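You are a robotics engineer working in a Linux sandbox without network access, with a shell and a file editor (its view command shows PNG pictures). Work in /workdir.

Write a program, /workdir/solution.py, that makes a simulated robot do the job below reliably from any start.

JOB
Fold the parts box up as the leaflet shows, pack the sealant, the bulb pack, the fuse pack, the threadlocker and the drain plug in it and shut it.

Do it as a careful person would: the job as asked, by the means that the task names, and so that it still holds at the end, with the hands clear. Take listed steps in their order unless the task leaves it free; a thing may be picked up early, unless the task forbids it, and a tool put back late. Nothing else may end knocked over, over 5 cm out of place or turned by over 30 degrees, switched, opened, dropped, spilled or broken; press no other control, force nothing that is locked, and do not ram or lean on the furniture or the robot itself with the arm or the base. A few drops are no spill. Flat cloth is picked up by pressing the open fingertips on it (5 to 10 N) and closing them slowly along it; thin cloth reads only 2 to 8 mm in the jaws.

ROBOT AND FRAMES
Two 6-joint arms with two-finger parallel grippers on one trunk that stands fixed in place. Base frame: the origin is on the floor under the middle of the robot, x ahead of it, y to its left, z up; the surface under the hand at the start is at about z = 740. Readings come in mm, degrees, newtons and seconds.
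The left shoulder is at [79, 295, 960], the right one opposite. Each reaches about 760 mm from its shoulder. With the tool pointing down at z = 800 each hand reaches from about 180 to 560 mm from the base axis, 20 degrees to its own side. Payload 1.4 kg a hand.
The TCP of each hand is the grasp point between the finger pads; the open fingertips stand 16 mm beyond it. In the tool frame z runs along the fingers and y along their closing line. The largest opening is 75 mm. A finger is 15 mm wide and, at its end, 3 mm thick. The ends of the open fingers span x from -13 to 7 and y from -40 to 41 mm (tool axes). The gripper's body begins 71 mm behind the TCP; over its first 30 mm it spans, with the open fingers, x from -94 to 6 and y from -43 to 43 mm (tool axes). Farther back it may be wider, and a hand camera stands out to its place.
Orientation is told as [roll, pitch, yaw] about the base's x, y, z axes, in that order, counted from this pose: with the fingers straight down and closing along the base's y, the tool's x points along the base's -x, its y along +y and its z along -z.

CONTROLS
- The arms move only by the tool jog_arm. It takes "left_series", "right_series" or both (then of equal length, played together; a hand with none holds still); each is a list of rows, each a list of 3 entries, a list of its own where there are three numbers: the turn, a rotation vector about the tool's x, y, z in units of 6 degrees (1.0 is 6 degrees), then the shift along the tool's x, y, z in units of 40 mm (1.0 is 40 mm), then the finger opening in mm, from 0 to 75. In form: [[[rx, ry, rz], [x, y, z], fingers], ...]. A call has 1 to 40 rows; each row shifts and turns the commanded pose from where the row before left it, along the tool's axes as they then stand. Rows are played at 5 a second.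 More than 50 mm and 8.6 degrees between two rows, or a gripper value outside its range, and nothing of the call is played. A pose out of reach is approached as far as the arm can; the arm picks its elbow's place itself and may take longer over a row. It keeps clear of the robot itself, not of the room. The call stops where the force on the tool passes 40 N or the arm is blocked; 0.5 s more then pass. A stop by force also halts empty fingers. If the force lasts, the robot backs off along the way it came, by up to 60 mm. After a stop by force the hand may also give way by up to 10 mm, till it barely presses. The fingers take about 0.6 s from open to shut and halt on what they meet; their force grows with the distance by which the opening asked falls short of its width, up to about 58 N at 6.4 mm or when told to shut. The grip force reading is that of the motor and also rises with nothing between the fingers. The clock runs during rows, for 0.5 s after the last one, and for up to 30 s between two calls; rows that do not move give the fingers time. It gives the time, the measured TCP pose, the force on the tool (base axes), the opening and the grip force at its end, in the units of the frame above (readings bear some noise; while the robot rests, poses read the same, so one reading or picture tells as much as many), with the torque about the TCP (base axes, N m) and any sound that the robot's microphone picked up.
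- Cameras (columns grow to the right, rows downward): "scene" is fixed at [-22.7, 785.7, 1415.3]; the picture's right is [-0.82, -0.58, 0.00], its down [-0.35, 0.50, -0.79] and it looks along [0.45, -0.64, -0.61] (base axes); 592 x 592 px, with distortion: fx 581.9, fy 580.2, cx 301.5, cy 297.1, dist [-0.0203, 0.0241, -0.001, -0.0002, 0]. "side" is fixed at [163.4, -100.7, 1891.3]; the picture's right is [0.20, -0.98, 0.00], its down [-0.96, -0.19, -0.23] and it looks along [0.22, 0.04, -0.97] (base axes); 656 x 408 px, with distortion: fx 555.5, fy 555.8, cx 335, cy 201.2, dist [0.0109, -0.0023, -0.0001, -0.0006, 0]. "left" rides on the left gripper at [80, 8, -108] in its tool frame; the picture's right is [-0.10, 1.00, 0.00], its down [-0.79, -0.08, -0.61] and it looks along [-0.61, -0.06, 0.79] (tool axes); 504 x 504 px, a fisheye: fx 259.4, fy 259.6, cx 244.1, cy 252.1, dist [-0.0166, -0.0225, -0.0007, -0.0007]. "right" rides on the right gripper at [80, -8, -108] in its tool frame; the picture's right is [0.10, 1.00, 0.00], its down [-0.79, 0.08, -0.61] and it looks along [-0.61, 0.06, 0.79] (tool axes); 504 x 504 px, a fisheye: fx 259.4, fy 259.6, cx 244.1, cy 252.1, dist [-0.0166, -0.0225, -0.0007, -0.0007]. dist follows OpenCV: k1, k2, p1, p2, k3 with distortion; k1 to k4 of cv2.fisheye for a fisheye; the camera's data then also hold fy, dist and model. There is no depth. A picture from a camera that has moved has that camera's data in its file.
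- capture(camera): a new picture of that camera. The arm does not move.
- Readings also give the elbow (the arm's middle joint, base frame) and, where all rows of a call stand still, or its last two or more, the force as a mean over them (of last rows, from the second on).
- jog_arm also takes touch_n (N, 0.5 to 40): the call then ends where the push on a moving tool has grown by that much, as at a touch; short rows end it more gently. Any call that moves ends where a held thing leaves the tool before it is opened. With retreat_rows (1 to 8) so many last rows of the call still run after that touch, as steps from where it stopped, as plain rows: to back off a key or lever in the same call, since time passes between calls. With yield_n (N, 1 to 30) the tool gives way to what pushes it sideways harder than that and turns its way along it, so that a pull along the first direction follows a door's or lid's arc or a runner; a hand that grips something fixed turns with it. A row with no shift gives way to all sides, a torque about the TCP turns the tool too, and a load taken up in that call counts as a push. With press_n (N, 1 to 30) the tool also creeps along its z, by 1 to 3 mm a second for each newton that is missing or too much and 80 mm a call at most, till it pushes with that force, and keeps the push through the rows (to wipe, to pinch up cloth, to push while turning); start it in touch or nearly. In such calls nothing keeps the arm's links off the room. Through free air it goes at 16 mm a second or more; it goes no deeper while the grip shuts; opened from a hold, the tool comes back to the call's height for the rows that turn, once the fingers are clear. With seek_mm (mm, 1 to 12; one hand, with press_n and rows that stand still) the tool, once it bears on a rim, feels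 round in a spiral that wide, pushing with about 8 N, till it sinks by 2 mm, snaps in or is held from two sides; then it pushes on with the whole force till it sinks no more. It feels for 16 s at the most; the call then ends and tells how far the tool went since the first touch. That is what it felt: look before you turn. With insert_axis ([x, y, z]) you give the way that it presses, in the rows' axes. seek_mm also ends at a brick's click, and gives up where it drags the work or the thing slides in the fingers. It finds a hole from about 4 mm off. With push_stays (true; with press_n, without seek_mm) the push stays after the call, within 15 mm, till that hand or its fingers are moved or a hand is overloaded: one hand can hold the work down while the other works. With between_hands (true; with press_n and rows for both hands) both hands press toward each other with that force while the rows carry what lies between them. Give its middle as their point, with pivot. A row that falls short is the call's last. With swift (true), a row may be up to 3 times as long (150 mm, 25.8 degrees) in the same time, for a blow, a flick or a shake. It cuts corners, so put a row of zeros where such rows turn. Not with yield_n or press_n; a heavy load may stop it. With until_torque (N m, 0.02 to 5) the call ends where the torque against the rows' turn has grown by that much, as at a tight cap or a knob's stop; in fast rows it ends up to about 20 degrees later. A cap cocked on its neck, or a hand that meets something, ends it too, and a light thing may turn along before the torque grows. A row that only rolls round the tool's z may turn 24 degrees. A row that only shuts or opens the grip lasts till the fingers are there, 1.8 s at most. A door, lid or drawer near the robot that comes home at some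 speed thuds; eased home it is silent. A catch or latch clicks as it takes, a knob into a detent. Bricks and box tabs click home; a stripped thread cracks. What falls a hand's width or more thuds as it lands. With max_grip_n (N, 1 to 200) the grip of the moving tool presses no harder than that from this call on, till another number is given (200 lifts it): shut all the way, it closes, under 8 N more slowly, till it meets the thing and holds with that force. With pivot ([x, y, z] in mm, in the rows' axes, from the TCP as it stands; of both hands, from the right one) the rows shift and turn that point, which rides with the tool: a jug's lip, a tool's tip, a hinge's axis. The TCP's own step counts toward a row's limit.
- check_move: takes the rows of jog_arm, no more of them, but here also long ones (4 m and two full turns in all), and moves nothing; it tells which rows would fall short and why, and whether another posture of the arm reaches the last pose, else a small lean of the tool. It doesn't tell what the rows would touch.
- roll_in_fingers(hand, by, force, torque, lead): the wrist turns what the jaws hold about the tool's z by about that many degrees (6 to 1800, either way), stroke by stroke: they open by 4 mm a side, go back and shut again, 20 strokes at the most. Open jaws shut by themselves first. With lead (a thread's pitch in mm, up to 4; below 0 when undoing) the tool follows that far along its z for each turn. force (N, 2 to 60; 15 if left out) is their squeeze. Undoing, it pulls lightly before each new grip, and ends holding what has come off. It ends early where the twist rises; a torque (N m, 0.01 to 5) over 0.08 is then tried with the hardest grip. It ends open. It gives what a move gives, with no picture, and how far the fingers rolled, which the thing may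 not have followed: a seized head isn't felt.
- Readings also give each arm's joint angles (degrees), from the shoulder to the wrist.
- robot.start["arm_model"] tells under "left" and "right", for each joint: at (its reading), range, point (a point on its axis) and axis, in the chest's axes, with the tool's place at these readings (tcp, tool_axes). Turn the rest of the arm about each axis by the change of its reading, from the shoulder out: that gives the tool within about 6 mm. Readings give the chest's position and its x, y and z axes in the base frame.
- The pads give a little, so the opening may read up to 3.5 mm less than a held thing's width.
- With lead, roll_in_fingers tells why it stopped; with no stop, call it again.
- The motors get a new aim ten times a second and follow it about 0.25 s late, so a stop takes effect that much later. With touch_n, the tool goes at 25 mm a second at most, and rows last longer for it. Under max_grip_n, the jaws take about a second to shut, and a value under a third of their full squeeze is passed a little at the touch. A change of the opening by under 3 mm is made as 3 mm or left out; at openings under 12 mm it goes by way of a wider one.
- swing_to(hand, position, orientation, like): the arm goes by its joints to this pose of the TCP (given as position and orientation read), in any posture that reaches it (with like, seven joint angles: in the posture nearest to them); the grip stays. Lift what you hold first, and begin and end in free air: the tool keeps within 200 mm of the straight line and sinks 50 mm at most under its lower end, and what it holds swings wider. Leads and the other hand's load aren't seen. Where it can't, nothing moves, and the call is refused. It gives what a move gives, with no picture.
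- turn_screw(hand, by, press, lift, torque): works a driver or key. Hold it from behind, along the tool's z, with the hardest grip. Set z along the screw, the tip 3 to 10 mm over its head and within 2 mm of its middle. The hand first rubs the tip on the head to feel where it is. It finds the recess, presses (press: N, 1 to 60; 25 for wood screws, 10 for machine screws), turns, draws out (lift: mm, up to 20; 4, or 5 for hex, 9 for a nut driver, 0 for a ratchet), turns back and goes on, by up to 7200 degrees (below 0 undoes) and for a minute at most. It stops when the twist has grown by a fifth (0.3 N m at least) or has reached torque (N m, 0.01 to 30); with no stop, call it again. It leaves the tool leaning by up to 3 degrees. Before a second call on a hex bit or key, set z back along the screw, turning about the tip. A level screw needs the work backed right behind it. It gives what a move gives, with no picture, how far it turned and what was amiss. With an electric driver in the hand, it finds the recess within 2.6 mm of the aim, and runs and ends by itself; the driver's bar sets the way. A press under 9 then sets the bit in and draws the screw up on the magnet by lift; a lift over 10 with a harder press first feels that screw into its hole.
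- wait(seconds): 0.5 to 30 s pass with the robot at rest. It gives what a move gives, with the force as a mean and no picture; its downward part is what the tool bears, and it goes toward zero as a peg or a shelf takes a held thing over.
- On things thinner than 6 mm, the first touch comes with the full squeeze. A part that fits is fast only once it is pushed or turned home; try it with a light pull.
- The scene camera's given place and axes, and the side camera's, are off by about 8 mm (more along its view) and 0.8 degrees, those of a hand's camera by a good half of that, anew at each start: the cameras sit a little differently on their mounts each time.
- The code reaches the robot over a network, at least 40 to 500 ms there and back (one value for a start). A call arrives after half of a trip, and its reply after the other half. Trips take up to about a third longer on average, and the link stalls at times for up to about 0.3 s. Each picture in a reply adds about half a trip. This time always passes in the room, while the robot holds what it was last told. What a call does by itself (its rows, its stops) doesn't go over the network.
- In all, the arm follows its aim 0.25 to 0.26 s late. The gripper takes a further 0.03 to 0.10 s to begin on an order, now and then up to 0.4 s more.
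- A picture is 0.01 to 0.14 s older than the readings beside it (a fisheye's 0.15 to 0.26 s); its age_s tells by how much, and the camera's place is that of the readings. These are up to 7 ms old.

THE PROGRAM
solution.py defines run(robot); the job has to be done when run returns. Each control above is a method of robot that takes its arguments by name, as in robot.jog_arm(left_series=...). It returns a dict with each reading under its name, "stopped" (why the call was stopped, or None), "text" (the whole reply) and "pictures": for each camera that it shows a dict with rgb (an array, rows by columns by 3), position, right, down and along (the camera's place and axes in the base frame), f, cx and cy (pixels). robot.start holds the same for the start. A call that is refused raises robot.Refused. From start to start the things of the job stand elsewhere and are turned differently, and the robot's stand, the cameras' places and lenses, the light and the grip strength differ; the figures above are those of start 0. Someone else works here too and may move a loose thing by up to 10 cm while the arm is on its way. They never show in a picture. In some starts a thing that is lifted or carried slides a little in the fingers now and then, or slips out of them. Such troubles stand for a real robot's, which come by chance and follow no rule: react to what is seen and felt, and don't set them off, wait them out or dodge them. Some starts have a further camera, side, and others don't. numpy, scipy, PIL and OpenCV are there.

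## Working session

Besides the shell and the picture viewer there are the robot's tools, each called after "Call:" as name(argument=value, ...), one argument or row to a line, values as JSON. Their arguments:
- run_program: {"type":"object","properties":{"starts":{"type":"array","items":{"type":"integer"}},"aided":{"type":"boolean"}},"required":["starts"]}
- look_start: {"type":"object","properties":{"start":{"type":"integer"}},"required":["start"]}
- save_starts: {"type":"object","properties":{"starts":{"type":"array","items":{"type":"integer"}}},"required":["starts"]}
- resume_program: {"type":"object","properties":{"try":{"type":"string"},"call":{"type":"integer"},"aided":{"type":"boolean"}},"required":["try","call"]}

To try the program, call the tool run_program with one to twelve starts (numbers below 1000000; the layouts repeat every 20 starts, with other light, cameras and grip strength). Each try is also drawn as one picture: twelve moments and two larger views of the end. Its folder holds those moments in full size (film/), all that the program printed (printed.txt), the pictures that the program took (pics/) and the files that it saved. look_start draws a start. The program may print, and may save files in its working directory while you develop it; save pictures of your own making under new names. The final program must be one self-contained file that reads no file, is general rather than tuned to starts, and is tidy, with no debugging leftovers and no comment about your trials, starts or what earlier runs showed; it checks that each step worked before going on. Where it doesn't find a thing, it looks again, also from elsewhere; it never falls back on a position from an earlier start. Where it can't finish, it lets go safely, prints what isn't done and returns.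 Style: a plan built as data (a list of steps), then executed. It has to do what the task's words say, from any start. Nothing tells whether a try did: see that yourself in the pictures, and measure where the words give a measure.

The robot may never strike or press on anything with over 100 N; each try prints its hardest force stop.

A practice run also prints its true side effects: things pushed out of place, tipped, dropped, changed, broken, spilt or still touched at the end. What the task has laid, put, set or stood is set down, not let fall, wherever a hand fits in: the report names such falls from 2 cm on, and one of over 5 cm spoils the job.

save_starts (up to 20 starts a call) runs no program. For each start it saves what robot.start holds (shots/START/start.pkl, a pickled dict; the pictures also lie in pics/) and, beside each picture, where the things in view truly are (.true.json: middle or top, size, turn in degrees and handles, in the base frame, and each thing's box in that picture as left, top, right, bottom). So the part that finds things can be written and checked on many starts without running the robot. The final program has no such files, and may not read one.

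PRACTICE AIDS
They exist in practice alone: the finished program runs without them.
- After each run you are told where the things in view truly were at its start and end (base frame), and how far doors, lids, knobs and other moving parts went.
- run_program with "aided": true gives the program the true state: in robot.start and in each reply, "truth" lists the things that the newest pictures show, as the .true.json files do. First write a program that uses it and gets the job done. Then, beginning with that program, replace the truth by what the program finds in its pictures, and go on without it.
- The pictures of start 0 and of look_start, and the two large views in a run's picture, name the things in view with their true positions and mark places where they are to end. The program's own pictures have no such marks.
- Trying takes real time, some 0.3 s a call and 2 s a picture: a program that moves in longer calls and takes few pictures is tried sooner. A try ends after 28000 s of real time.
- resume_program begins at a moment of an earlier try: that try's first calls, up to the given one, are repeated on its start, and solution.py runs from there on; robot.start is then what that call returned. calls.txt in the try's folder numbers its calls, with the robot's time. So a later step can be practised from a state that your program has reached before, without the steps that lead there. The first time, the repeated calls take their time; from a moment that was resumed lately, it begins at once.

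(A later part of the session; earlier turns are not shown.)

Call:
run_program(
  starts=[7,17,9,18,8,11,12,13],
  aided=true,
)

```text
start 7: the program ran to its end; ended at 600 s after 243 calls; force stops 1, the hardest at 47 N; side effects: none; picture: runs/080_start7/film.png
truly, at the start (base frame, mm): parts box middle [304.0, 31.0, 741.0], turned 30.0 degrees; sealant middle [280.0, -279.0, 751.0], turned 176.0 degrees; parts box inside top [303.0, 32.0, 743.0], turned 30.0 degrees; bulb pack middle [453.0, -206.0, 751.0], turned 13.0 degrees; fuse pack middle [643.0, -234.0, 749.0], turned 91.0 degrees; threadlocker middle [225.0, 573.0, 750.0], turned -4.0 degrees; drain plug middle [395.0, 497.0, 751.0], turned 39.0 degrees; parts box right back ear middle [360.0, 189.0, 741.0], turned to 0.0 degrees (shut 90.0, open 0.0); parts box right lid wing middle [297.0, 276.0, 741.0], turned to 0.0 degrees (shut 90.0, open 0.0); parts box back wall middle [250.0, 124.0, 741.0], turned to -0.0 degrees (shut 90.0, open 0.0); parts box lid middle [197.0, 213.0, 741.0], turned to -0.0 degrees (shut 90.0, open 0.0); parts box right side middle [415.0, 96.0, 741.0], turned to 0.0 degrees (shut 90.0, open 0.0); parts box lid flap middle [148.0, 298.0, 741.0], turned to 0.0 degrees (shut 90.0, open 0.0); leaflet middle [614.0, 165.0, 873.0], turned -84.0 degrees; parts box left back ear middle [139.0, 59.0, 741.0], turned to 0.0 degrees (shut 90.0, open 0.0); parts box left lid wing middle [94.0, 157.0, 741.0], turned to 0.0 degrees (shut 90.0, open 0.0)
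truly, at the end (base frame, mm): parts box middle [369.0, -37.0, 742.0], turned 0.0 degrees; sealant middle [322.0, -382.0, 751.0], turned 179.0 degrees; parts box inside top [369.0, -36.0, 743.0], turned 0.0 degrees; bulb pack middle [456.0, -383.0, 751.0], turned 0.0 degrees; fuse pack middle [643.0, -234.0, 749.0], turned 91.0 degrees; threadlocker middle [225.0, 573.0, 750.0], turned -4.0 degrees; drain plug middle [395.0, 497.0, 751.0], turned 39.0 degrees; parts box lid flap middle [370.0, 271.0, 749.0], turned to 18.7 degrees (shut 90.0, open 0.0); parts box inner wall middle [369.0, -203.0, 752.0], turned to 23.1 degrees (shut 90.0, open 0.0); parts box lid middle [370.0, 174.0, 741.0], turned to 0.0 degrees (shut 90.0, open 0.0); parts box wall top middle [369.0, -175.0, 742.0], turned to 0.8 degrees (shut 90.0, open 0.0); parts box left lid wing middle [253.0, 178.0, 742.0], turned to 0.7 degrees (shut 90.0, open 0.0); parts box front wall middle [369.0, -146.0, 742.0], turned to -0.0 degrees (shut 90.0, open 0.0); parts box right lid wing middle [486.0, 177.0, 748.0], turned to 18.4 degrees (shut 90.0, open 0.0); parts box left front ear middle [241.0, -144.0, 742.0], turned to 0.0 degrees (shut 90.0, open 0.0); parts box right front ear middle [487.0, -139.0, 770.0], turned to -39.4 degrees (shut 90.0, open 0.0)
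truly, parts that move: parts box right back ear turns from 90 (shut) to 0 (open) degrees: 0 at the start, -73.3 to 0.6 on the way, -41.6 at the end; parts box right lid wing turns from 90 (shut) to 0 (open) degrees: 0 at the start, 0 to 45.8 on the way, 18.4 at the end; parts box back wall turns from 90 (shut) to 0 (open) degrees: -0 at the start, -0.1 to 0.1 on the way, -0 at the end; parts box lid turns from 90 (shut) to 0 (open) degrees: -0 at the start, -0.2 to 0.1 on the way, 0 at the end; parts box right side turns from 90 (shut) to 0 (open) degrees: 0 at the start, 0 to 159.3 on the way, 95.1 at the end; parts box lid flap turns from 90 (shut) to 0 (open) degrees: 0 at the start, 0 to 46.4 on the way, 18.7 at the end; parts box left back ear turns from 90 (shut) to 0 (open) degrees: 0 at the start, 0 to 0.6 on the way, 0.6 at the end; parts box left lid wing turns from 90 (shut) to 0 (open) degrees: 0 at the start, 0 to 0.8 on the way, 0.7 at the end
fails [7, 7, 7, 7, 7] left lift the near wing t 600

start 17: the program ran to its end; ended at 1434 s after 634 calls; force stops 0; side effects: none; picture: runs/080_start17/film.png
truly, at the start (base frame, mm): parts box middle [295.0, -48.0, 741.0], turned -8.0 degrees; sealant middle [353.0, -336.0, 751.0], turned -135.0 degrees; parts box inside top [296.0, -46.0, 743.0], turned -8.0 degrees; bulb pack middle [533.0, -303.0, 751.0], turned -48.0 degrees; fuse pack middle [357.0, -486.0, 749.0], turned 144.0 degrees; threadlocker middle [535.0, 301.0, 750.0], turned -25.0 degrees; drain plug middle [369.0, 314.0, 751.0], turned 178.0 degrees; parts box back wall middle [311.0, 59.0, 741.0], turned to -0.0 degrees (shut 90.0, open 0.0); parts box left back ear middle [184.0, 77.0, 741.0], turned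 to 0.0 degrees (shut 90.0, open 0.0); parts box lid middle [326.0, 161.0, 741.0], turned to 0.0 degrees (shut 90.0, open 0.0); parts box left side middle [168.0, -29.0, 741.0], turned to 0.0 degrees (shut 90.0, open 0.0); parts box left lid wing middle [210.0, 181.0, 741.0], turned to 0.0 degrees (shut 90.0, open 0.0); parts box right back ear middle [438.0, 40.0, 741.0], turned to 0.0 degrees (shut 90.0, open 0.0); parts box inner wall middle [271.0, -214.0, 741.0], turned to -0.0 degrees (shut 90.0, open 0.0); parts box wall top middle [275.0, -185.0, 741.0], turned to -0.0 degrees (shut 90.0, open 0.0); parts box right side middle [422.0, -67.0, 741.0], turned to 0.0 degrees (shut 90.0, open 0.0)
truly, at the end (base frame, mm): parts box middle [367.0, -37.0, 741.0], turned 0.0 degrees; sealant middle [356.0, 19.0, 754.0], turned -179.0 degrees; parts box inside top [367.0, -35.0, 743.0], turned 0.0 degrees; bulb pack middle [372.0, -56.0, 754.0], turned 91.0 degrees; fuse pack middle [319.0, -57.0, 752.0], turned -179.0 degrees; threadlocker middle [422.0, -51.0, 753.0], turned -90.0 degrees; drain plug middle [321.0, -21.0, 754.0], turned -91.0 degrees; parts box wall top middle [367.0, -115.0, 795.0], turned to 85.2 degrees (shut 90.0, open 0.0); parts box front wall middle [367.0, -119.0, 768.0], turned to 89.5 degrees (shut 90.0, open 0.0); parts box inner wall middle [367.0, -112.0, 769.0], turned to 94.0 degrees (shut 90.0, open 0.0); parts box lid flap middle [367.0, -107.0, 773.0], turned to 87.5 degrees (shut 90.0, open 0.0); parts box right front ear middle [440.0, -115.0, 768.0], turned to 89.6 degrees (shut 90.0, open 0.0); parts box back wall middle [367.0, 46.0, 768.0], turned to 87.6 degrees (shut 90.0, open 0.0); parts box lid middle [367.0, -30.0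, 795.0], turned to 92.2 degrees (shut 90.0, open 0.0); parts box left back ear middle [295.0, 41.0, 768.0], turned to 89.5 degrees (shut 90.0, open 0.0); parts box left lid wing middle [272.0, -34.0, 774.0], turned to 95.4 degrees (shut 90.0, open 0.0)
truly, parts that move: parts box back wall turns from 90 (shut) to 0 (open) degrees: -0 at the start, -1.5 to 87.6 on the way, 87.6 at the end; parts box left back ear turns from 90 (shut) to 0 (open) degrees: 0 at the start, -74 to 155.2 on the way, 89.5 at the end; parts box lid turns from 90 (shut) to 0 (open) degrees: 0 at the start, -0.3 to 92.2 on the way, 92.2 at the end; parts box left side turns from 90 (shut) to 0 (open) degrees: 0 at the start, 0 to 159.5 on the way, 90 at the end; parts box left lid wing turns from 90 (shut) to 0 (open) degrees: 0 at the start, 0 to 172 on the way, 95.4 at the end; parts box right back ear turns from 90 (shut) to 0 (open) degrees: 0 at the start, -73.3 to 155.4 on the way, 88 at the end; parts box inner wall turns from 90 (shut) to 0 (open) degrees: -0 at the start, -0 to 109 on the way, 94 at the end; parts box wall top turns from 90 (shut) to 0 (open) degrees: -0 at the start, -0.2 to 97.1 on the way, 85.2 at the end
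fails [3, 9] left [] t 1434

start 9: the program ran to its end; ended at 465 s after 203 calls; force stops 0; side effects: none; picture: runs/080_start9/film.png
truly, at the start (base frame, mm): parts box middle [296.0, -104.0, 741.0], turned -15.0 degrees; sealant middle [316.0, -409.0, 751.0], turned 34.0 degrees; parts box inside top [296.0, -102.0, 743.0], turned -15.0 degrees; bulb pack middle [434.0, -324.0, 751.0], turned -21.0 degrees; fuse pack middle [449.0, -467.0, 749.0], turned 113.0 degrees; threadlocker middle [215.0, 317.0, 750.0], turned 70.0 degrees; drain plug middle [527.0, 417.0, 751.0], turned 157.0 degrees; parts box back wall middle [323.0, 1.0, 741.0], turned to -0.0 degrees (shut 90.0, open 0.0); parts box left back ear middle [199.0, 33.0, 741.0], turned to 0.0 degrees (shut 90.0, open 0.0); parts box left lid wing middle [236.0, 134.0, 741.0], turned to 0.0 degrees (shut 90.0, open 0.0); parts box lid middle [349.0, 101.0, 741.0], turned to 0.0 degrees (shut 90.0, open 0.0); parts box lid flap middle [373.0, 196.0, 741.0], turned to 0.0 degrees (shut 90.0, open 0.0); parts box left side middle [172.0, -72.0, 741.0], turned to 0.0 degrees (shut 90.0, open 0.0); parts box right lid wing middle [463.0, 75.0, 741.0], turned to 0.0 degrees (shut 90.0, open 0.0); parts box right back ear middle [447.0, -32.0, 741.0], turned to 0.0 degrees (shut 90.0, open 0.0); parts box right side middle [420.0, -136.0, 741.0], turned to 0.0 degrees (shut 90.0, open 0.0)
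truly, at the end (base frame, mm): parts box middle [351.0, -39.0, 742.0], turned 0.0 degrees; sealant middle [316.0, -409.0, 751.0], turned 34.0 degrees; parts box inside top [351.0, -37.0, 743.0], turned 0.0 degrees; bulb pack middle [438.0, -383.0, 751.0], turned 0.0 degrees; fuse pack middle [449.0, -467.0, 749.0], turned 113.0 degrees; threadlocker middle [336.0, 427.0, 750.0], turned 0.0 degrees; drain plug middle [527.0, 417.0, 751.0], turned 157.0 degrees; parts box lid flap middle [348.0, 271.0, 742.0], turned to 0.1 degrees (shut 90.0, open 0.0); parts box inner wall middle [352.0, -204.0, 753.0], turned to 24.9 degrees (shut 90.0, open 0.0); parts box lid middle [349.0, 172.0, 741.0], turned to 0.0 degrees (shut 90.0, open 0.0); parts box wall top middle [351.0, -177.0, 742.0], turned to 1.0 degrees (shut 90.0, open 0.0); parts box left lid wing middle [232.0, 175.0, 742.0], turned to 0.0 degrees (shut 90.0, open 0.0); parts box front wall middle [351.0, -147.0, 742.0], turned to -0.0 degrees (shut 90.0, open 0.0); parts box right lid wing middle [467.0, 177.0, 742.0], turned to 0.6 degrees (shut 90.0, open 0.0); parts box left front ear middle [223.0, -147.0, 742.0], turned to 0.0 degrees (shut 90.0, open 0.0); parts box right front ear middle [478.0, -145.0, 750.0], turned to 0.0 degrees (shut 90.0, open 0.0)
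truly, parts that move: parts box back wall turns from 90 (shut) to 0 (open) degrees: -0 at the start, -0.1 to 0.1 on the way, -0 at the end; parts box left back ear turns from 90 (shut) to 0 (open) degrees: 0 at the start, 0 to 0.7 on the way, 0.6 at the end; parts box left lid wing turns from 90 (shut) to 0 (open) degrees: 0 at the start, 0 to 0 on the way, 0 at the end; parts box lid turns from 90 (shut) to 0 (open) degrees: 0 at the start, -0.2 to 0 on the way, 0 at the end; parts box lid flap turns from 90 (shut) to 0 (open) degrees: 0 at the start, 0 to 0.1 on the way, 0.1 at the end; parts box left side turns from 90 (shut) to 0 (open) degrees: 0 at the start, 0 to 0 on the way, 0 at the end; parts box right lid wing turns from 90 (shut) to 0 (open) degrees: 0 at the start, 0 to 0.7 on the way, 0.6 at the end; parts box right back ear turns from 90 (shut) to 0 (open) degrees: 0 at the start, 0 to 0.6 on the way, 0.6 at the end
fails [4, 4, 4, 4, 4] left lift the far wing t 465

start 18: the program ran to its end; ended at 566 s after 253 calls; force stops 0; side effects: none; picture: runs/080_start18/film.png
truly, at the start (base frame, mm): parts box middle [433.0, 39.0, 741.0], turned -176.0 degrees; sealant middle [579.0, -342.0, 751.0], turned 100.0 degrees; parts box inside top [433.0, 37.0, 743.0], turned -176.0 degrees; bulb pack middle [504.0, -471.0, 751.0], turned 134.0 degrees; fuse pack middle [667.0, -386.0, 749.0], turned 82.0 degrees; threadlocker middle [654.0, 346.0, 750.0], turned -84.0 degrees; drain plug middle [594.0, 447.0, 751.0], turned -119.0 degrees; parts box inner wall middle [422.0, 206.0, 741.0], turned to -0.0 degrees (shut 90.0, open 0.0); parts box lid flap middle [452.0, -271.0, 741.0], turned to 0.0 degrees (shut 90.0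, open 0.0); parts box wall top middle [424.0, 176.0, 741.0], turned to -0.0 degrees (shut 90.0, open 0.0); parts box right lid wing middle [329.0, -183.0, 741.0], turned to 0.0 degrees (shut 90.0, open 0.0); parts box front wall middle [426.0, 147.0, 741.0], turned to -0.0 degrees (shut 90.0, open 0.0); parts box right front ear middle [298.0, 138.0, 741.0], turned to -0.0 degrees (shut 90.0, open 0.0); parts box lid middle [446.0, -172.0, 741.0], turned to 0.0 degrees (shut 90.0, open 0.0)
truly, at the end (base frame, mm): parts box middle [394.0, 36.0, 742.0], turned -179.0 degrees; sealant middle [387.0, -428.0, 751.0], turned 0.0 degrees; parts box inside top [394.0, 35.0, 743.0], turned -179.0 degrees; bulb pack middle [504.0, -471.0, 751.0], turned 134.0 degrees; fuse pack middle [667.0, -386.0, 749.0], turned 82.0 degrees; threadlocker middle [654.0, 346.0, 750.0], turned -84.0 degrees; drain plug middle [594.0, 447.0, 751.0], turned -119.0 degrees; parts box lid flap middle [398.0, -272.0, 748.0], turned to 18.4 degrees (shut 90.0, open 0.0); parts box right lid wing middle [280.0, -180.0, 747.0], turned to 16.0 degrees (shut 90.0, open 0.0); parts box inner wall middle [391.0, 202.0, 752.0], turned to 23.2 degrees (shut 90.0, open 0.0); parts box lid middle [397.0, -175.0, 741.0], turned to 0.1 degrees (shut 90.0, open 0.0); parts box wall top middle [391.0, 175.0, 742.0], turned to 1.0 degrees (shut 90.0, open 0.0); parts box front wall middle [392.0, 145.0, 742.0], turned to 0.0 degrees (shut 90.0, open 0.0); parts box right front ear middle [264.0, 142.0, 742.0], turned to 0.1 degrees (shut 90.0, open 0.0); parts box left lid wing middle [513.0, -176.0, 750.0], turned to 23.4 degrees (shut 90.0, open 0.0); parts box left front ear middle [509.0, 139.0, 770.0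], turned to -39.3 degrees (shut 90.0, open 0.0)
truly, parts that move: parts box inner wall turns from 90 (shut) to 0 (open) degrees: -0 at the start, -0 to 54.6 on the way, 23.2 at the end; parts box lid flap turns from 90 (shut) to 0 (open) degrees: 0 at the start, 0 to 45.9 on the way, 18.4 at the end; parts box wall top turns from 90 (shut) to 0 (open) degrees: -0 at the start, -0.1 to 1.8 on the way, 1 at the end; parts box right lid wing turns from 90 (shut) to 0 (open) degrees: 0 at the start, 0 to 42.2 on the way, 16 at the end; parts box front wall turns from 90 (shut) to 0 (open) degrees: -0 at the start, -0.1 to 0.6 on the way, 0 at the end; parts box right front ear turns from 90 (shut) to 0 (open) degrees: -0 at the start, -0 to 0.1 on the way, 0.1 at the end; parts box lid turns from 90 (shut) to 0 (open) degrees: 0 at the start, -0.1 to 0.1 on the way, 0.1 at the end; parts box right side turns from 90 (shut) to 0 (open) degrees: 0 at the start, 0 to 0 on the way, 0 at the end
fails [4, 7, 7, 7, 7, 7] left lift the near wing t 566

start 8: the program ran to its end; ended at 622 s after 267 calls; force stops 0; side effects: none; picture: runs/080_start8/film.png
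truly, at the start (base frame, mm): parts box middle [298.0, -172.0, 741.0], turned 1.0 degrees; sealant middle [592.0, -437.0, 751.0], turned -132.0 degrees; parts box inside top [298.0, -170.0, 743.0], turned 1.0 degrees; bulb pack middle [399.0, -439.0, 751.0], turned -45.0 degrees; fuse pack middle [224.0, -457.0, 749.0], turned -90.0 degrees; threadlocker middle [265.0, 352.0, 750.0], turned 1.0 degrees; drain plug middle [384.0, 218.0, 751.0], turned -134.0 degrees; parts box inner wall middle [301.0, -339.0, 741.0], turned to -0.0 degrees (shut 90.0, open 0.0); parts box wall top middle [301.0, -310.0, 741.0], turned to -0.0 degrees (shut 90.0, open 0.0); parts box front wall middle [300.0, -280.0, 741.0], turned to -0.0 degrees (shut 90.0, open 0.0); parts box right front ear middle [428.0, -277.0, 741.0], turned to -0.0 degrees (shut 90.0, open 0.0); parts box left front ear middle [172.0, -282.0, 741.0], turned to -0.0 degrees (shut 90.0, open 0.0); parts box right side middle [426.0, -169.0, 741.0], turned to 0.0 degrees (shut 90.0, open 0.0); parts box lid flap middle [291.0, 138.0, 741.0], turned to 0.0 degrees (shut 90.0, open 0.0); parts box left side middle [170.0, -175.0, 741.0], turned to 0.0 degrees (shut 90.0, open 0.0); parts box back wall middle [295.0, -64.0, 741.0], turned to -0.0 degrees (shut 90.0, open 0.0)
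truly, at the end (base frame, mm): parts box middle [372.0, -35.0, 742.0], turned 0.0 degrees; sealant middle [592.0, -437.0, 751.0], turned -132.0 degrees; parts box inside top [372.0, -33.0, 743.0], turned 0.0 degrees; bulb pack middle [399.0, -439.0, 751.0], turned -45.0 degrees; fuse pack middle [224.0, -457.0, 749.0], turned -90.0 degrees; threadlocker middle [325.0, 460.0, 750.0], turned 1.0 degrees; drain plug middle [384.0, 415.0, 751.0], turned 169.0 degrees; parts box lid flap middle [373.0, 273.0, 750.0], turned to 22.8 degrees (shut 90.0, open 0.0); parts box inner wall middle [372.0, -200.0, 753.0], turned to 24.9 degrees (shut 90.0, open 0.0); parts box lid middle [373.0, 176.0, 741.0], turned to 0.0 degrees (shut 90.0, open 0.0); parts box left lid wing middle [256.0, 180.0, 747.0], turned to 15.7 degrees (shut 90.0, open 0.0); parts box wall top middle [372.0, -173.0, 742.0], turned to 1.0 degrees (shut 90.0, open 0.0); parts box front wall middle [372.0, -143.0, 742.0], turned to -0.0 degrees (shut 90.0, open 0.0); parts box right lid wing middle [489.0, 179.0, 747.0], turned to 15.6 degrees (shut 90.0, open 0.0); parts box left front ear middle [244.0, -142.0, 742.0], turned to 0.1 degrees (shut 90.0, open 0.0); parts box right front ear middle [490.0, -136.0, 770.0], turned to -39.8 degrees (shut 90.0, open 0.0)
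truly, parts that move: parts box inner wall turns from 90 (shut) to 0 (open) degrees: -0 at the start, -0.2 to 56.6 on the way, 24.9 at the end; parts box wall top turns from 90 (shut) to 0 (open) degrees: -0 at the start, -0 to 1.2 on the way, 1 at the end; parts box front wall turns from 90 (shut) to 0 (open) degrees: -0 at the start, -0.1 to 0.5 on the way, -0 at the end; parts box right front ear turns from 90 (shut) to 0 (open) degrees: -0 at the start, -70.2 to -0 on the way, -39.8 at the end; parts box left front ear turns from 90 (shut) to 0 (open) degrees: -0 at the start, -0 to 0.2 on the way, 0.1 at the end; parts box right side turns from 90 (shut) to 0 (open) degrees: 0 at the start, 0 to 159.4 on the way, 95.1 at the end; parts box lid flap turns from 90 (shut) to 0 (open) degrees: 0 at the start, 0 to 53.1 on the way, 22.8 at the end; parts box left side turns from 90 (shut) to 0 (open) degrees: 0 at the start, 0 to 0 on the way, 0 at the end
fails [1, 3, 4, 4, 5, 7, 7, 7, 7, 7] left lift the near wing t 622

start 11: the program ran to its end; ended at 1279 s after 559 calls; force stops 0; side effects: none; picture: runs/080_start11/film.png
truly, at the start (base frame, mm): parts box middle [433.0, 45.0, 741.0], turned 29.0 degrees; sealant middle [704.0, -301.0, 751.0], turned 166.0 degrees; parts box inside top [432.0, 46.0, 743.0], turned 29.0 degrees; bulb pack middle [315.0, -259.0, 751.0], turned 129.0 degrees; fuse pack middle [591.0, -386.0, 749.0], turned 58.0 degrees; threadlocker middle [343.0, 450.0, 750.0], turned -27.0 degrees; drain plug middle [463.0, 432.0, 751.0], turned 25.0 degrees; parts box lid flap middle [280.0, 315.0, 741.0], turned to 0.0 degrees (shut 90.0, open 0.0); parts box right lid wing middle [429.0, 289.0, 741.0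], turned to 0.0 degrees (shut 90.0, open 0.0); parts box lid middle [329.0, 229.0, 741.0], turned to 0.0 degrees (shut 90.0, open 0.0); parts box right back ear middle [491.0, 201.0, 741.0], turned to 0.0 degrees (shut 90.0, open 0.0); parts box left lid wing middle [225.0, 174.0, 741.0], turned to 0.0 degrees (shut 90.0, open 0.0); parts box left front ear middle [374.0, -112.0, 741.0], turned to -0.0 degrees (shut 90.0, open 0.0); parts box back wall middle [379.0, 139.0, 741.0], turned to -0.0 degrees (shut 90.0, open 0.0)
truly, at the end (base frame, mm): parts box middle [380.0, -40.0, 741.0], turned -1.0 degrees; sealant middle [370.0, 18.0, 754.0], turned 180.0 degrees; parts box inside top [380.0, -38.0, 743.0], turned -1.0 degrees; bulb pack middle [385.0, -58.0, 754.0], turned -90.0 degrees; fuse pack middle [330.0, -59.0, 752.0], turned 0.0 degrees; threadlocker middle [434.0, -52.0, 753.0], turned -91.0 degrees; drain plug middle [334.0, -21.0, 754.0], turned -94.0 degrees; parts box wall top middle [379.0, -119.0, 795.0], turned to 89.1 degrees (shut 90.0, open 0.0); parts box left front ear middle [307.0, -118.0, 768.0], turned to 89.6 degrees (shut 90.0, open 0.0); parts box front wall middle [379.0, -122.0, 768.0], turned to 89.5 degrees (shut 90.0, open 0.0); parts box inner wall middle [379.0, -115.0, 769.0], turned to 90.1 degrees (shut 90.0, open 0.0); parts box lid flap middle [379.0, -110.0, 773.0], turned to 87.5 degrees (shut 90.0, open 0.0); parts box right front ear middle [451.0, -119.0, 768.0], turned to 89.6 degrees (shut 90.0, open 0.0); parts box lid middle [380.0, -33.0, 795.0], turned to 92.2 degrees (shut 90.0, open 0.0); parts box left back ear middle [309.0, 39.0, 768.0], turned to 89.5 degrees (shut 90.0, open 0.0); parts box back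 wall middle [381.0, 43.0, 768.0], turned to 87.6 degrees (shut 90.0, open 0.0)
truly, parts that move: parts box lid flap turns from 90 (shut) to 0 (open) degrees: 0 at the start, 0 to 115.9 on the way, 87.5 at the end; parts box right lid wing turns from 90 (shut) to 0 (open) degrees: 0 at the start, 0 to 172 on the way, 97 at the end; parts box lid turns from 90 (shut) to 0 (open) degrees: 0 at the start, -0.3 to 92.2 on the way, 92.2 at the end; parts box right back ear turns from 90 (shut) to 0 (open) degrees: 0 at the start, -75.3 to 154.9 on the way, 89.4 at the end; parts box left lid wing turns from 90 (shut) to 0 (open) degrees: 0 at the start, 0 to 172 on the way, 95.7 at the end; parts box left front ear turns from 90 (shut) to 0 (open) degrees: -0 at the start, -68.8 to 152.7 on the way, 89.6 at the end; parts box back wall turns from 90 (shut) to 0 (open) degrees: -0 at the start, -1 to 87.6 on the way, 87.6 at the end; parts box left back ear turns from 90 (shut) to 0 (open) degrees: 0 at the start, -72.7 to 154.9 on the way, 89.5 at the end
fails [4, 9] left [] t 1279

start 12: the program ran to its end; ended at 667 s after 277 calls; force stops 0; side effects: none; picture: runs/080_start12/film.png
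truly, at the start (base frame, mm): parts box middle [288.0, -94.0, 741.0], turned -5.0 degrees; sealant middle [474.0, -387.0, 751.0], turned -168.0 degrees; parts box inside top [288.0, -92.0, 743.0], turned -5.0 degrees; bulb pack middle [358.0, -357.0, 751.0], turned -22.0 degrees; fuse pack middle [344.0, -517.0, 749.0], turned -180.0 degrees; threadlocker middle [337.0, 346.0, 750.0], turned 19.0 degrees; drain plug middle [467.0, 276.0, 751.0], turned -38.0 degrees; parts box lid flap middle [314.0, 215.0, 741.0], turned to 0.0 degrees (shut 90.0, open 0.0); parts box inner wall middle [274.0, -261.0, 741.0], turned to -0.0 degrees (shut 90.0, open 0.0); parts box wall top middle [276.0, -232.0, 741.0], turned to -0.0 degrees (shut 90.0, open 0.0); parts box front wall middle [279.0, -202.0, 741.0], turned to -0.0 degrees (shut 90.0, open 0.0); parts box right front ear middle [406.0, -212.0, 741.0], turned to -0.0 degrees (shut 90.0, open 0.0); parts box left front ear middle [151.0, -190.0, 741.0], turned to -0.0 degrees (shut 90.0, open 0.0); parts box right side middle [415.0, -105.0, 741.0], turned to 0.0 degrees (shut 90.0, open 0.0); parts box lid middle [305.0, 117.0, 741.0], turned to 0.0 degrees (shut 90.0, open 0.0); parts box left lid wing middle [189.0, 130.0, 741.0], turned to 0.0 degrees (shut 90.0, open 0.0)
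truly, at the end (base frame, mm): parts box middle [372.0, -40.0, 742.0], turned -1.0 degrees; sealant middle [474.0, -387.0, 751.0], turned -168.0 degrees; parts box inside top [372.0, -38.0, 743.0], turned -1.0 degrees; bulb pack middle [352.0, -384.0, 751.0], turned 0.0 degrees; fuse pack middle [344.0, -517.0, 749.0], turned -180.0 degrees; threadlocker middle [337.0, 429.0, 750.0], turned 0.0 degrees; drain plug middle [470.0, 414.0, 751.0], turned -97.0 degrees; parts box lid flap middle [376.0, 269.0, 748.0], turned to 18.0 degrees (shut 90.0, open 0.0); parts box inner wall middle [369.0, -205.0, 752.0], turned to 23.5 degrees (shut 90.0, open 0.0); parts box lid middle [374.0, 171.0, 741.0], turned to 0.0 degrees (shut 90.0, open 0.0); parts box left lid wing middle [258.0, 176.0, 747.0], turned to 16.0 degrees (shut 90.0, open 0.0); parts box wall top middle [370.0, -178.0, 742.0], turned to 0.6 degrees (shut 90.0, open 0.0); parts box front wall middle [370.0, -148.0, 742.0], turned to -0.0 degrees (shut 90.0, open 0.0); parts box right lid wing middle [491.0, 173.0, 748.0], turned to 18.2 degrees (shut 90.0, open 0.0); parts box left front ear middle [242.0, -146.0, 742.0], turned to 0.1 degrees (shut 90.0, open 0.0); parts box right front ear middle [488.0, -143.0, 769.0], turned to -38.1 degrees (shut 90.0, open 0.0)
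truly, parts that move: parts box lid flap turns from 90 (shut) to 0 (open) degrees: 0 at the start, 0 to 45.2 on the way, 18 at the end; parts box inner wall turns from 90 (shut) to 0 (open) degrees: -0 at the start, -0 to 54 on the way, 23.5 at the end; parts box wall top turns from 90 (shut) to 0 (open) degrees: -0 at the start, -0 to 2.8 on the way, 0.6 at the end; parts box front wall turns from 90 (shut) to 0 (open) degrees: -0 at the start, -0.1 to 0.3 on the way, -0 at the end; parts box right front ear turns from 90 (shut) to 0 (open) degrees: -0 at the start, -69.7 to 0.1 on the way, -38.1 at the end; parts box left front ear turns from 90 (shut) to 0 (open) degrees: -0 at the start, -0 to 0.1 on the way, 0.1 at the end; parts box right side turns from 90 (shut) to 0 (open) degrees: 0 at the start, 0 to 159.2 on the way, 94.8 at the end; parts box lid turns from 90 (shut) to 0 (open) degrees: 0 at the start, -0.2 to 0.1 on the way, 0 at the end
fails [4, 4, 5, 7, 7, 7, 7, 7] left lift the near wing t 667

start 13: the program ran to its end; ended at 629 s after 264 calls; force stops 0; side effects: none; picture: runs/080_start13/film.png
truly, at the start (base frame, mm): parts box middle [391.0, -147.0, 741.0], turned 14.0 degrees; sealant middle [238.0, -336.0, 751.0], turned -82.0 degrees; parts box inside top [391.0, -145.0, 743.0], turned 14.0 degrees; bulb pack middle [632.0, -450.0, 751.0], turned -46.0 degrees; fuse pack middle [368.0, -441.0, 749.0], turned 86.0 degrees; threadlocker middle [576.0, 255.0, 750.0], turned -77.0 degrees; drain plug middle [437.0, 315.0, 751.0], turned 55.0 degrees; parts box left front ear middle [294.0, -282.0, 741.0], turned to -0.0 degrees (shut 90.0, open 0.0); parts box front wall middle [418.0, -251.0, 741.0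], turned to -0.0 degrees (shut 90.0, open 0.0); parts box wall top middle [425.0, -280.0, 741.0], turned to -0.0 degrees (shut 90.0, open 0.0); parts box inner wall middle [432.0, -309.0, 741.0], turned to -0.0 degrees (shut 90.0, open 0.0); parts box left side middle [267.0, -178.0, 741.0], turned to 0.0 degrees (shut 90.0, open 0.0); parts box right front ear middle [542.0, -219.0, 741.0], turned to -0.0 degrees (shut 90.0, open 0.0); parts box left back ear middle [241.0, -74.0, 741.0], turned to 0.0 degrees (shut 90.0, open 0.0); parts box back wall middle [365.0, -42.0, 741.0], turned to -0.0 degrees (shut 90.0, open 0.0); parts box right side middle [515.0, -115.0, 741.0], turned to 0.0 degrees (shut 90.0, open 0.0)
truly, at the end (base frame, mm): parts box middle [379.0, -35.0, 742.0], turned 0.0 degrees; sealant middle [309.0, -505.0, 751.0], turned -25.0 degrees; parts box inside top [379.0, -33.0, 743.0], turned 0.0 degrees; bulb pack middle [632.0, -450.0, 751.0], turned -46.0 degrees; fuse pack middle [368.0, -441.0, 749.0], turned 86.0 degrees; threadlocker middle [575.0, 429.0, 750.0], turned 1.0 degrees; drain plug middle [440.0, 414.0, 751.0], turned -1.0 degrees; parts box lid flap middle [381.0, 274.0, 749.0], turned to 18.7 degrees (shut 90.0, open 0.0); parts box inner wall middle [378.0, -200.0, 753.0], turned to 24.2 degrees (shut 90.0, open 0.0); parts box lid middle [380.0, 176.0, 741.0], turned to 0.0 degrees (shut 90.0, open 0.0); parts box left lid wing middle [263.0, 180.0, 744.0], turned to 6.2 degrees (shut 90.0, open 0.0); parts box wall top middle [378.0, -173.0, 742.0], turned to 1.0 degrees (shut 90.0, open 0.0); parts box front wall middle [378.0, -143.0, 742.0], turned to -0.0 degrees (shut 90.0, open 0.0); parts box right lid wing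 middle [497.0, 179.0, 748.0], turned to 18.8 degrees (shut 90.0, open 0.0); parts box left front ear middle [250.0, -142.0, 742.0], turned to 0.0 degrees (shut 90.0, open 0.0); parts box right front ear middle [496.0, -137.0, 770.0], turned to -39.3 degrees (shut 90.0, open 0.0)
truly, parts that move: parts box left front ear turns from 90 (shut) to 0 (open) degrees: -0 at the start, -0 to -0 on the way, 0 at the end; parts box front wall turns from 90 (shut) to 0 (open) degrees: -0 at the start, -0.1 to 0.6 on the way, -0 at the end; parts box wall top turns from 90 (shut) to 0 (open) degrees: -0 at the start, -0.1 to 1.3 on the way, 1 at the end; parts box inner wall turns from 90 (shut) to 0 (open) degrees: -0 at the start, -0.1 to 55.8 on the way, 24.2 at the end; parts box left side turns from 90 (shut) to 0 (open) degrees: 0 at the start, 0 to 0 on the way, 0 at the end; parts box right front ear turns from 90 (shut) to 0 (open) degrees: -0 at the start, -69.5 to -0 on the way, -39.3 at the end; parts box left back ear turns from 90 (shut) to 0 (open) degrees: 0 at the start, 0 to 0.6 on the way, 0.5 at the end; parts box back wall turns from 90 (shut) to 0 (open) degrees: -0 at the start, -0.1 to 0.1 on the way, -0 at the end
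fails [4, 4, 5, 7, 7, 7, 7, 7] left lift the near wing t 629
```

```bash
cd /workdir/dev; K=0 python cracks.py NS,FS 080 | cut -c1-200; K=0 python cracks.py NWi 080_start1[238] | cut -c1-200 | head -12;  K=0 python cracks.py FWi 080_start9 080_start12 | head -7; sed -n '/^\[7\]/,$p' ../runs/080_start12/notes.txt | cut -c1-160 | head -8; grep -h -A2 "STOP" ../runs/080_start7/notes.txt | cut -c1-200; grep "!" ../runs/080_start{8,17,11}/notes.txt | cut -c1-250
```

```text
far side
080.11 -14.7   0.4 dz-5.6 w69 g 0 F -5 | -6.6  -5.8 dz-3.0 w54 g21 F  5 |  1.1 -24.2 dz26.2 w38 g 0 F -5 |  7.5 -41.9 dz 3.5 w5 g 0 F  1 |  5.2 -35.4 dz11.3 w17 g 0 F -2 |-47.6 -87.5 dz10.5 w17 g 0 F 
080.12 -13.7   1.0 dz-4.3 w68 g 0 F -5 |-10.2  -4.9 dz-2.5 w59 g20 F  3 |-14.0 -31.7 dz29.3 w46 g21 F  7 -> 18
080.13 -16.0  -0.6 dz-5.1 w69 g 0 F -5 | -7.6  -6.2 dz-2.8 w55 g16 F -0 |  2.2 -28.3 dz21.6 w32 g 0 F -4 | 11.2 -42.2 dz 0.0 w0 g17 F -3 | 11.1 -42.3 dz 0.0 w0 g40 F -2 |-35.8 -89.2 dz 0.0 w0 g40 F  3
080.17 -14.5   0.7 dz-5.2 w69 g 0 F -5 |-11.6  -5.8 dz-3.5 w59 g22 F  4 |-12.1 -58.3 dz 5.5 w9 g 0 F  3 -> 6
080.17 -14.2   1.4 dz-4.7 w69 g 0 F -5 |-11.9  -5.3 dz-3.3 w60 g22 F  2 |-12.1 -28.3 dz31.3 w49 g21 F  8 -> 22
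080.18 -15.2   0.2 dz-5.3 w69 g 0 F -6 | -7.1  -5.5 dz-2.7 w55 g16 F  2 |  1.5 -27.5 dz23.5 w34 g 0 F -3 |  0.6 -19.8 dz32.0 w46 g 0 F -2 |-53.9 -72.3 dz30.5 w46 g 0 F  3 |-53.9 -72.3 dz30.5 w46 g 0 F
080.7  -14.9   0.6 dz-5.2 w69 g 0 F -6 | -9.2  -6.0 dz-3.0 w57 g19 F  0 |-13.7 -30.5 dz30.2 w47 g22 F  7 -> 18
080.8  -13.2   2.1 dz-4.6 w69 g 0 F -6 | -2.0  -5.9 dz-1.8 w50 g17 F  4 |  2.5 -29.3 dz20.3 w30 g 0 F -3 |  8.0 -45.4 dz 0.0 w0 g39 F  0 |  8.0 -45.4 dz 0.0 w0 g39 F -2 |-42.6 -96.0 dz 0.0 w0 g39 F  4
080.8  -19.9  -5.4 dz-7.0 w68 g 0 F -5 | -5.7  -9.9 dz-3.3 w49 g24 F  7 |  4.5 -24.7 dz22.8 w33 g 0 F -3 |  5.3 -48.1 dz 0.0 w0 g39 F -0 |  5.0 -48.4 dz 0.0 w0 g39 F  0 | 13.6 -39.8 dz 0.0 w0 g39 F  1
080.9  -12.4   3.2 dz-4.3 w69 g 0 F -6 | -0.9  -6.9 dz-1.9 w48 g19 F  3 | -9.5 -29.6 dz28.1 w44 g21 F  7 -> 18
near side
080.11   1.6  17.0 dz 0.3 w69 g 0 F  4 |  1.0  -0.7 dz-1.0 w52 g26 F  6 | -1.2 -17.7 dz31.6 w49 g24 F  8 -> 16
080.17  -5.7   9.7 dz-1.5 w69 g 0 F -3 | -4.6   2.8 dz-1.5 w61 g22 F  8 | -3.5 -33.0 dz18.5 w30 g 0 F  6 -> 12
near wing
080.12  -7.0   9.9 dz-2.4 w63 g 0 F -2 | -5.0   0.6 dz-1.9 w52 g26 F  7 | -3.0 -16.9 dz26.0 w41 g21 F 10 | 12.0   9.9 dz44.1 w62 g 0 F  0 |  1.6   9.4 dz50.9 w74 g 0 F -0 |-31.2 -20.8 dz48.4 w74 g 0 F
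080.13  -5.2  10.6 dz-1.9 w62 g 0 F -1 | -4.8   1.8 dz-1.8 w52 g25 F  7 | -3.3 -49.2 dz 0.0 w0 g 5 F  9 | 10.4   7.6 dz43.9 w62 g 0 F -1 |  1.6   0.6 dz42.1 w62 g 0 F  1 |-43.1 -42.2 dz39.9 w62 g 0 F 
080.18  -4.3  11.8 dz-2.4 w62 g 0 F  2 | -5.9  -1.5 dz-2.8 w50 g22 F  9 | -2.3 -16.2 dz26.1 w41 g23 F  8 | 12.5  10.4 dz44.4 w62 g 0 F -1 |  2.2   2.3 dz42.2 w62 g 0 F -0 |  2.2  10.0 dz51.1 w74 g 0 F
far wing
080.12 -12.0   4.2 dz-4.0 w62 g 0 F -5 |-10.6  -3.3 dz-2.8 w53 g21 F  6 |-12.7 -58.6 dz 0.0 w0 g27 F  6 -> 1
080.12 -10.2   4.9 dz-3.9 w61 g 0 F -4 |-10.5  -4.5 dz-3.2 w52 g21 F  5 |-11.6 -57.5 dz 0.0 w0 g20 F  6 -> 2
080.12 -12.3   3.1 dz-3.9 w61 g 0 F -5 |-12.2  -4.0 dz-3.3 w54 g26 F  5 |-14.6 -28.3 dz26.0 w41 g24 F  6 -> 18
080.9  -12.0   4.2 dz-3.6 w62 g 0 F -5 |-11.8  -3.7 dz-2.8 w54 g21 F  5 |-13.8 -59.7 dz 0.0 w0 g 0 F  5 -> 0
080.9  -11.6   3.8 dz-4.2 w62 g 0 F -3 | -8.9  -5.1 dz-2.7 w50 g22 F  6 |-13.0 -58.9 dz 0.0 w0 g25 F  6 -> 0
080.9  -12.0   4.0 dz-3.9 w62 g 0 F -5 |-11.1  -5.8 dz-3.0 w51 g22 F  4 |-14.7 -60.6 dz 0.0 w0 g 0 F  5 -> 0
[7] @210 t526 lift the near wing [342, -39] 1
   STOP 233 break_crease:1398 stopped in row 2 (left hand): the arm was blocked (hand on something outside); the commanded pose is now the measured one
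  ! While trying to lift the near wing: a move was cut short: stopped in row 2 (left hand): the arm was blocked (hand on something outside); the commanded pose 
  #238 NO 196/0.94 e [1, -4] NWi-2~15
  #240 NO 192/0.93 e [1, -4] NWi-2~15
  #242 NO 185/0.92 NWi24(16)~14
  #242 NO 194/0.94 e [1, -4] NWi-2(16)~15
  #242 NO 184/0.91 NWi24(16)~14
   STOP 199 break_crease:1396 stopped in row 5 (left hand): the force on the tool passed its limit at 47 N (the readings are from after the stop); the commanded pose is now the mea
  ! While trying to lift the near wing: a move was cut short: stopped in row 5 (left hand): the force on the tool passed its limit at 47 N (the readings are from after the stop); the commanded pose is
  #204 NO 189/0.97 e [-1, -3] NWi-2~15
../runs/080_start8/notes.txt:  ! While trying to make room and bring the blank near: a move was cut short: stopped in row 1 (left hand): the held thing left the tool; the commanded pose is now the measured one.
../runs/080_start8/notes.txt:  ! While trying to lift the far side: a move was cut short: stopped in row 15 (right hand): the arm was blocked (hand on something outside); the commanded pose is now the measured one.
../runs/080_start8/notes.txt:  ! While trying to lift the far side: a move was cut short: stopped in row 15 (right hand): the arm was blocked (hand on something outside); the commanded pose is now the measured one.
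../runs/080_start8/notes.txt:  ! While trying to lift the near wing: a move was cut short: stopped in row 2 (left hand): the arm was blocked (hand on something outside); the commanded pose is now the measured one.
../runs/080_start8/notes.txt:  ! After trying to lift the near wing: the box does not look as it should.
../runs/080_start8/notes.txt:  ! While trying to lift the near wing: it is not known how the box stands.
../runs/080_start8/notes.txt:  ! After trying to lift the near wing: the box does not look as it should.
../runs/080_start8/notes.txt:  ! While trying to lift the near wing: it is not known how the box stands.
../runs/080_start8/notes.txt:  ! After trying to lift the near wing: the box does not look as it should.
../runs/080_start8/notes.txt:  ! While trying to lift the near wing: it is not known how the box stands.
../runs/080_start8/notes.txt:  ! After trying to lift the near wing: the box does not look as it should.
../runs/080_start8/notes.txt:  ! While trying to lift the near wing: it is not known how the box stands.
../runs/080_start8/notes.txt:  ! After trying to lift the near wing: the box does not look as it should.
../runs/080_start11/notes.txt:  ! While trying to lift the far side: a move was cut short: stopped in row 15 (right hand): the arm was blocked (hand on something outside); the commanded pose is now the measured one.
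```

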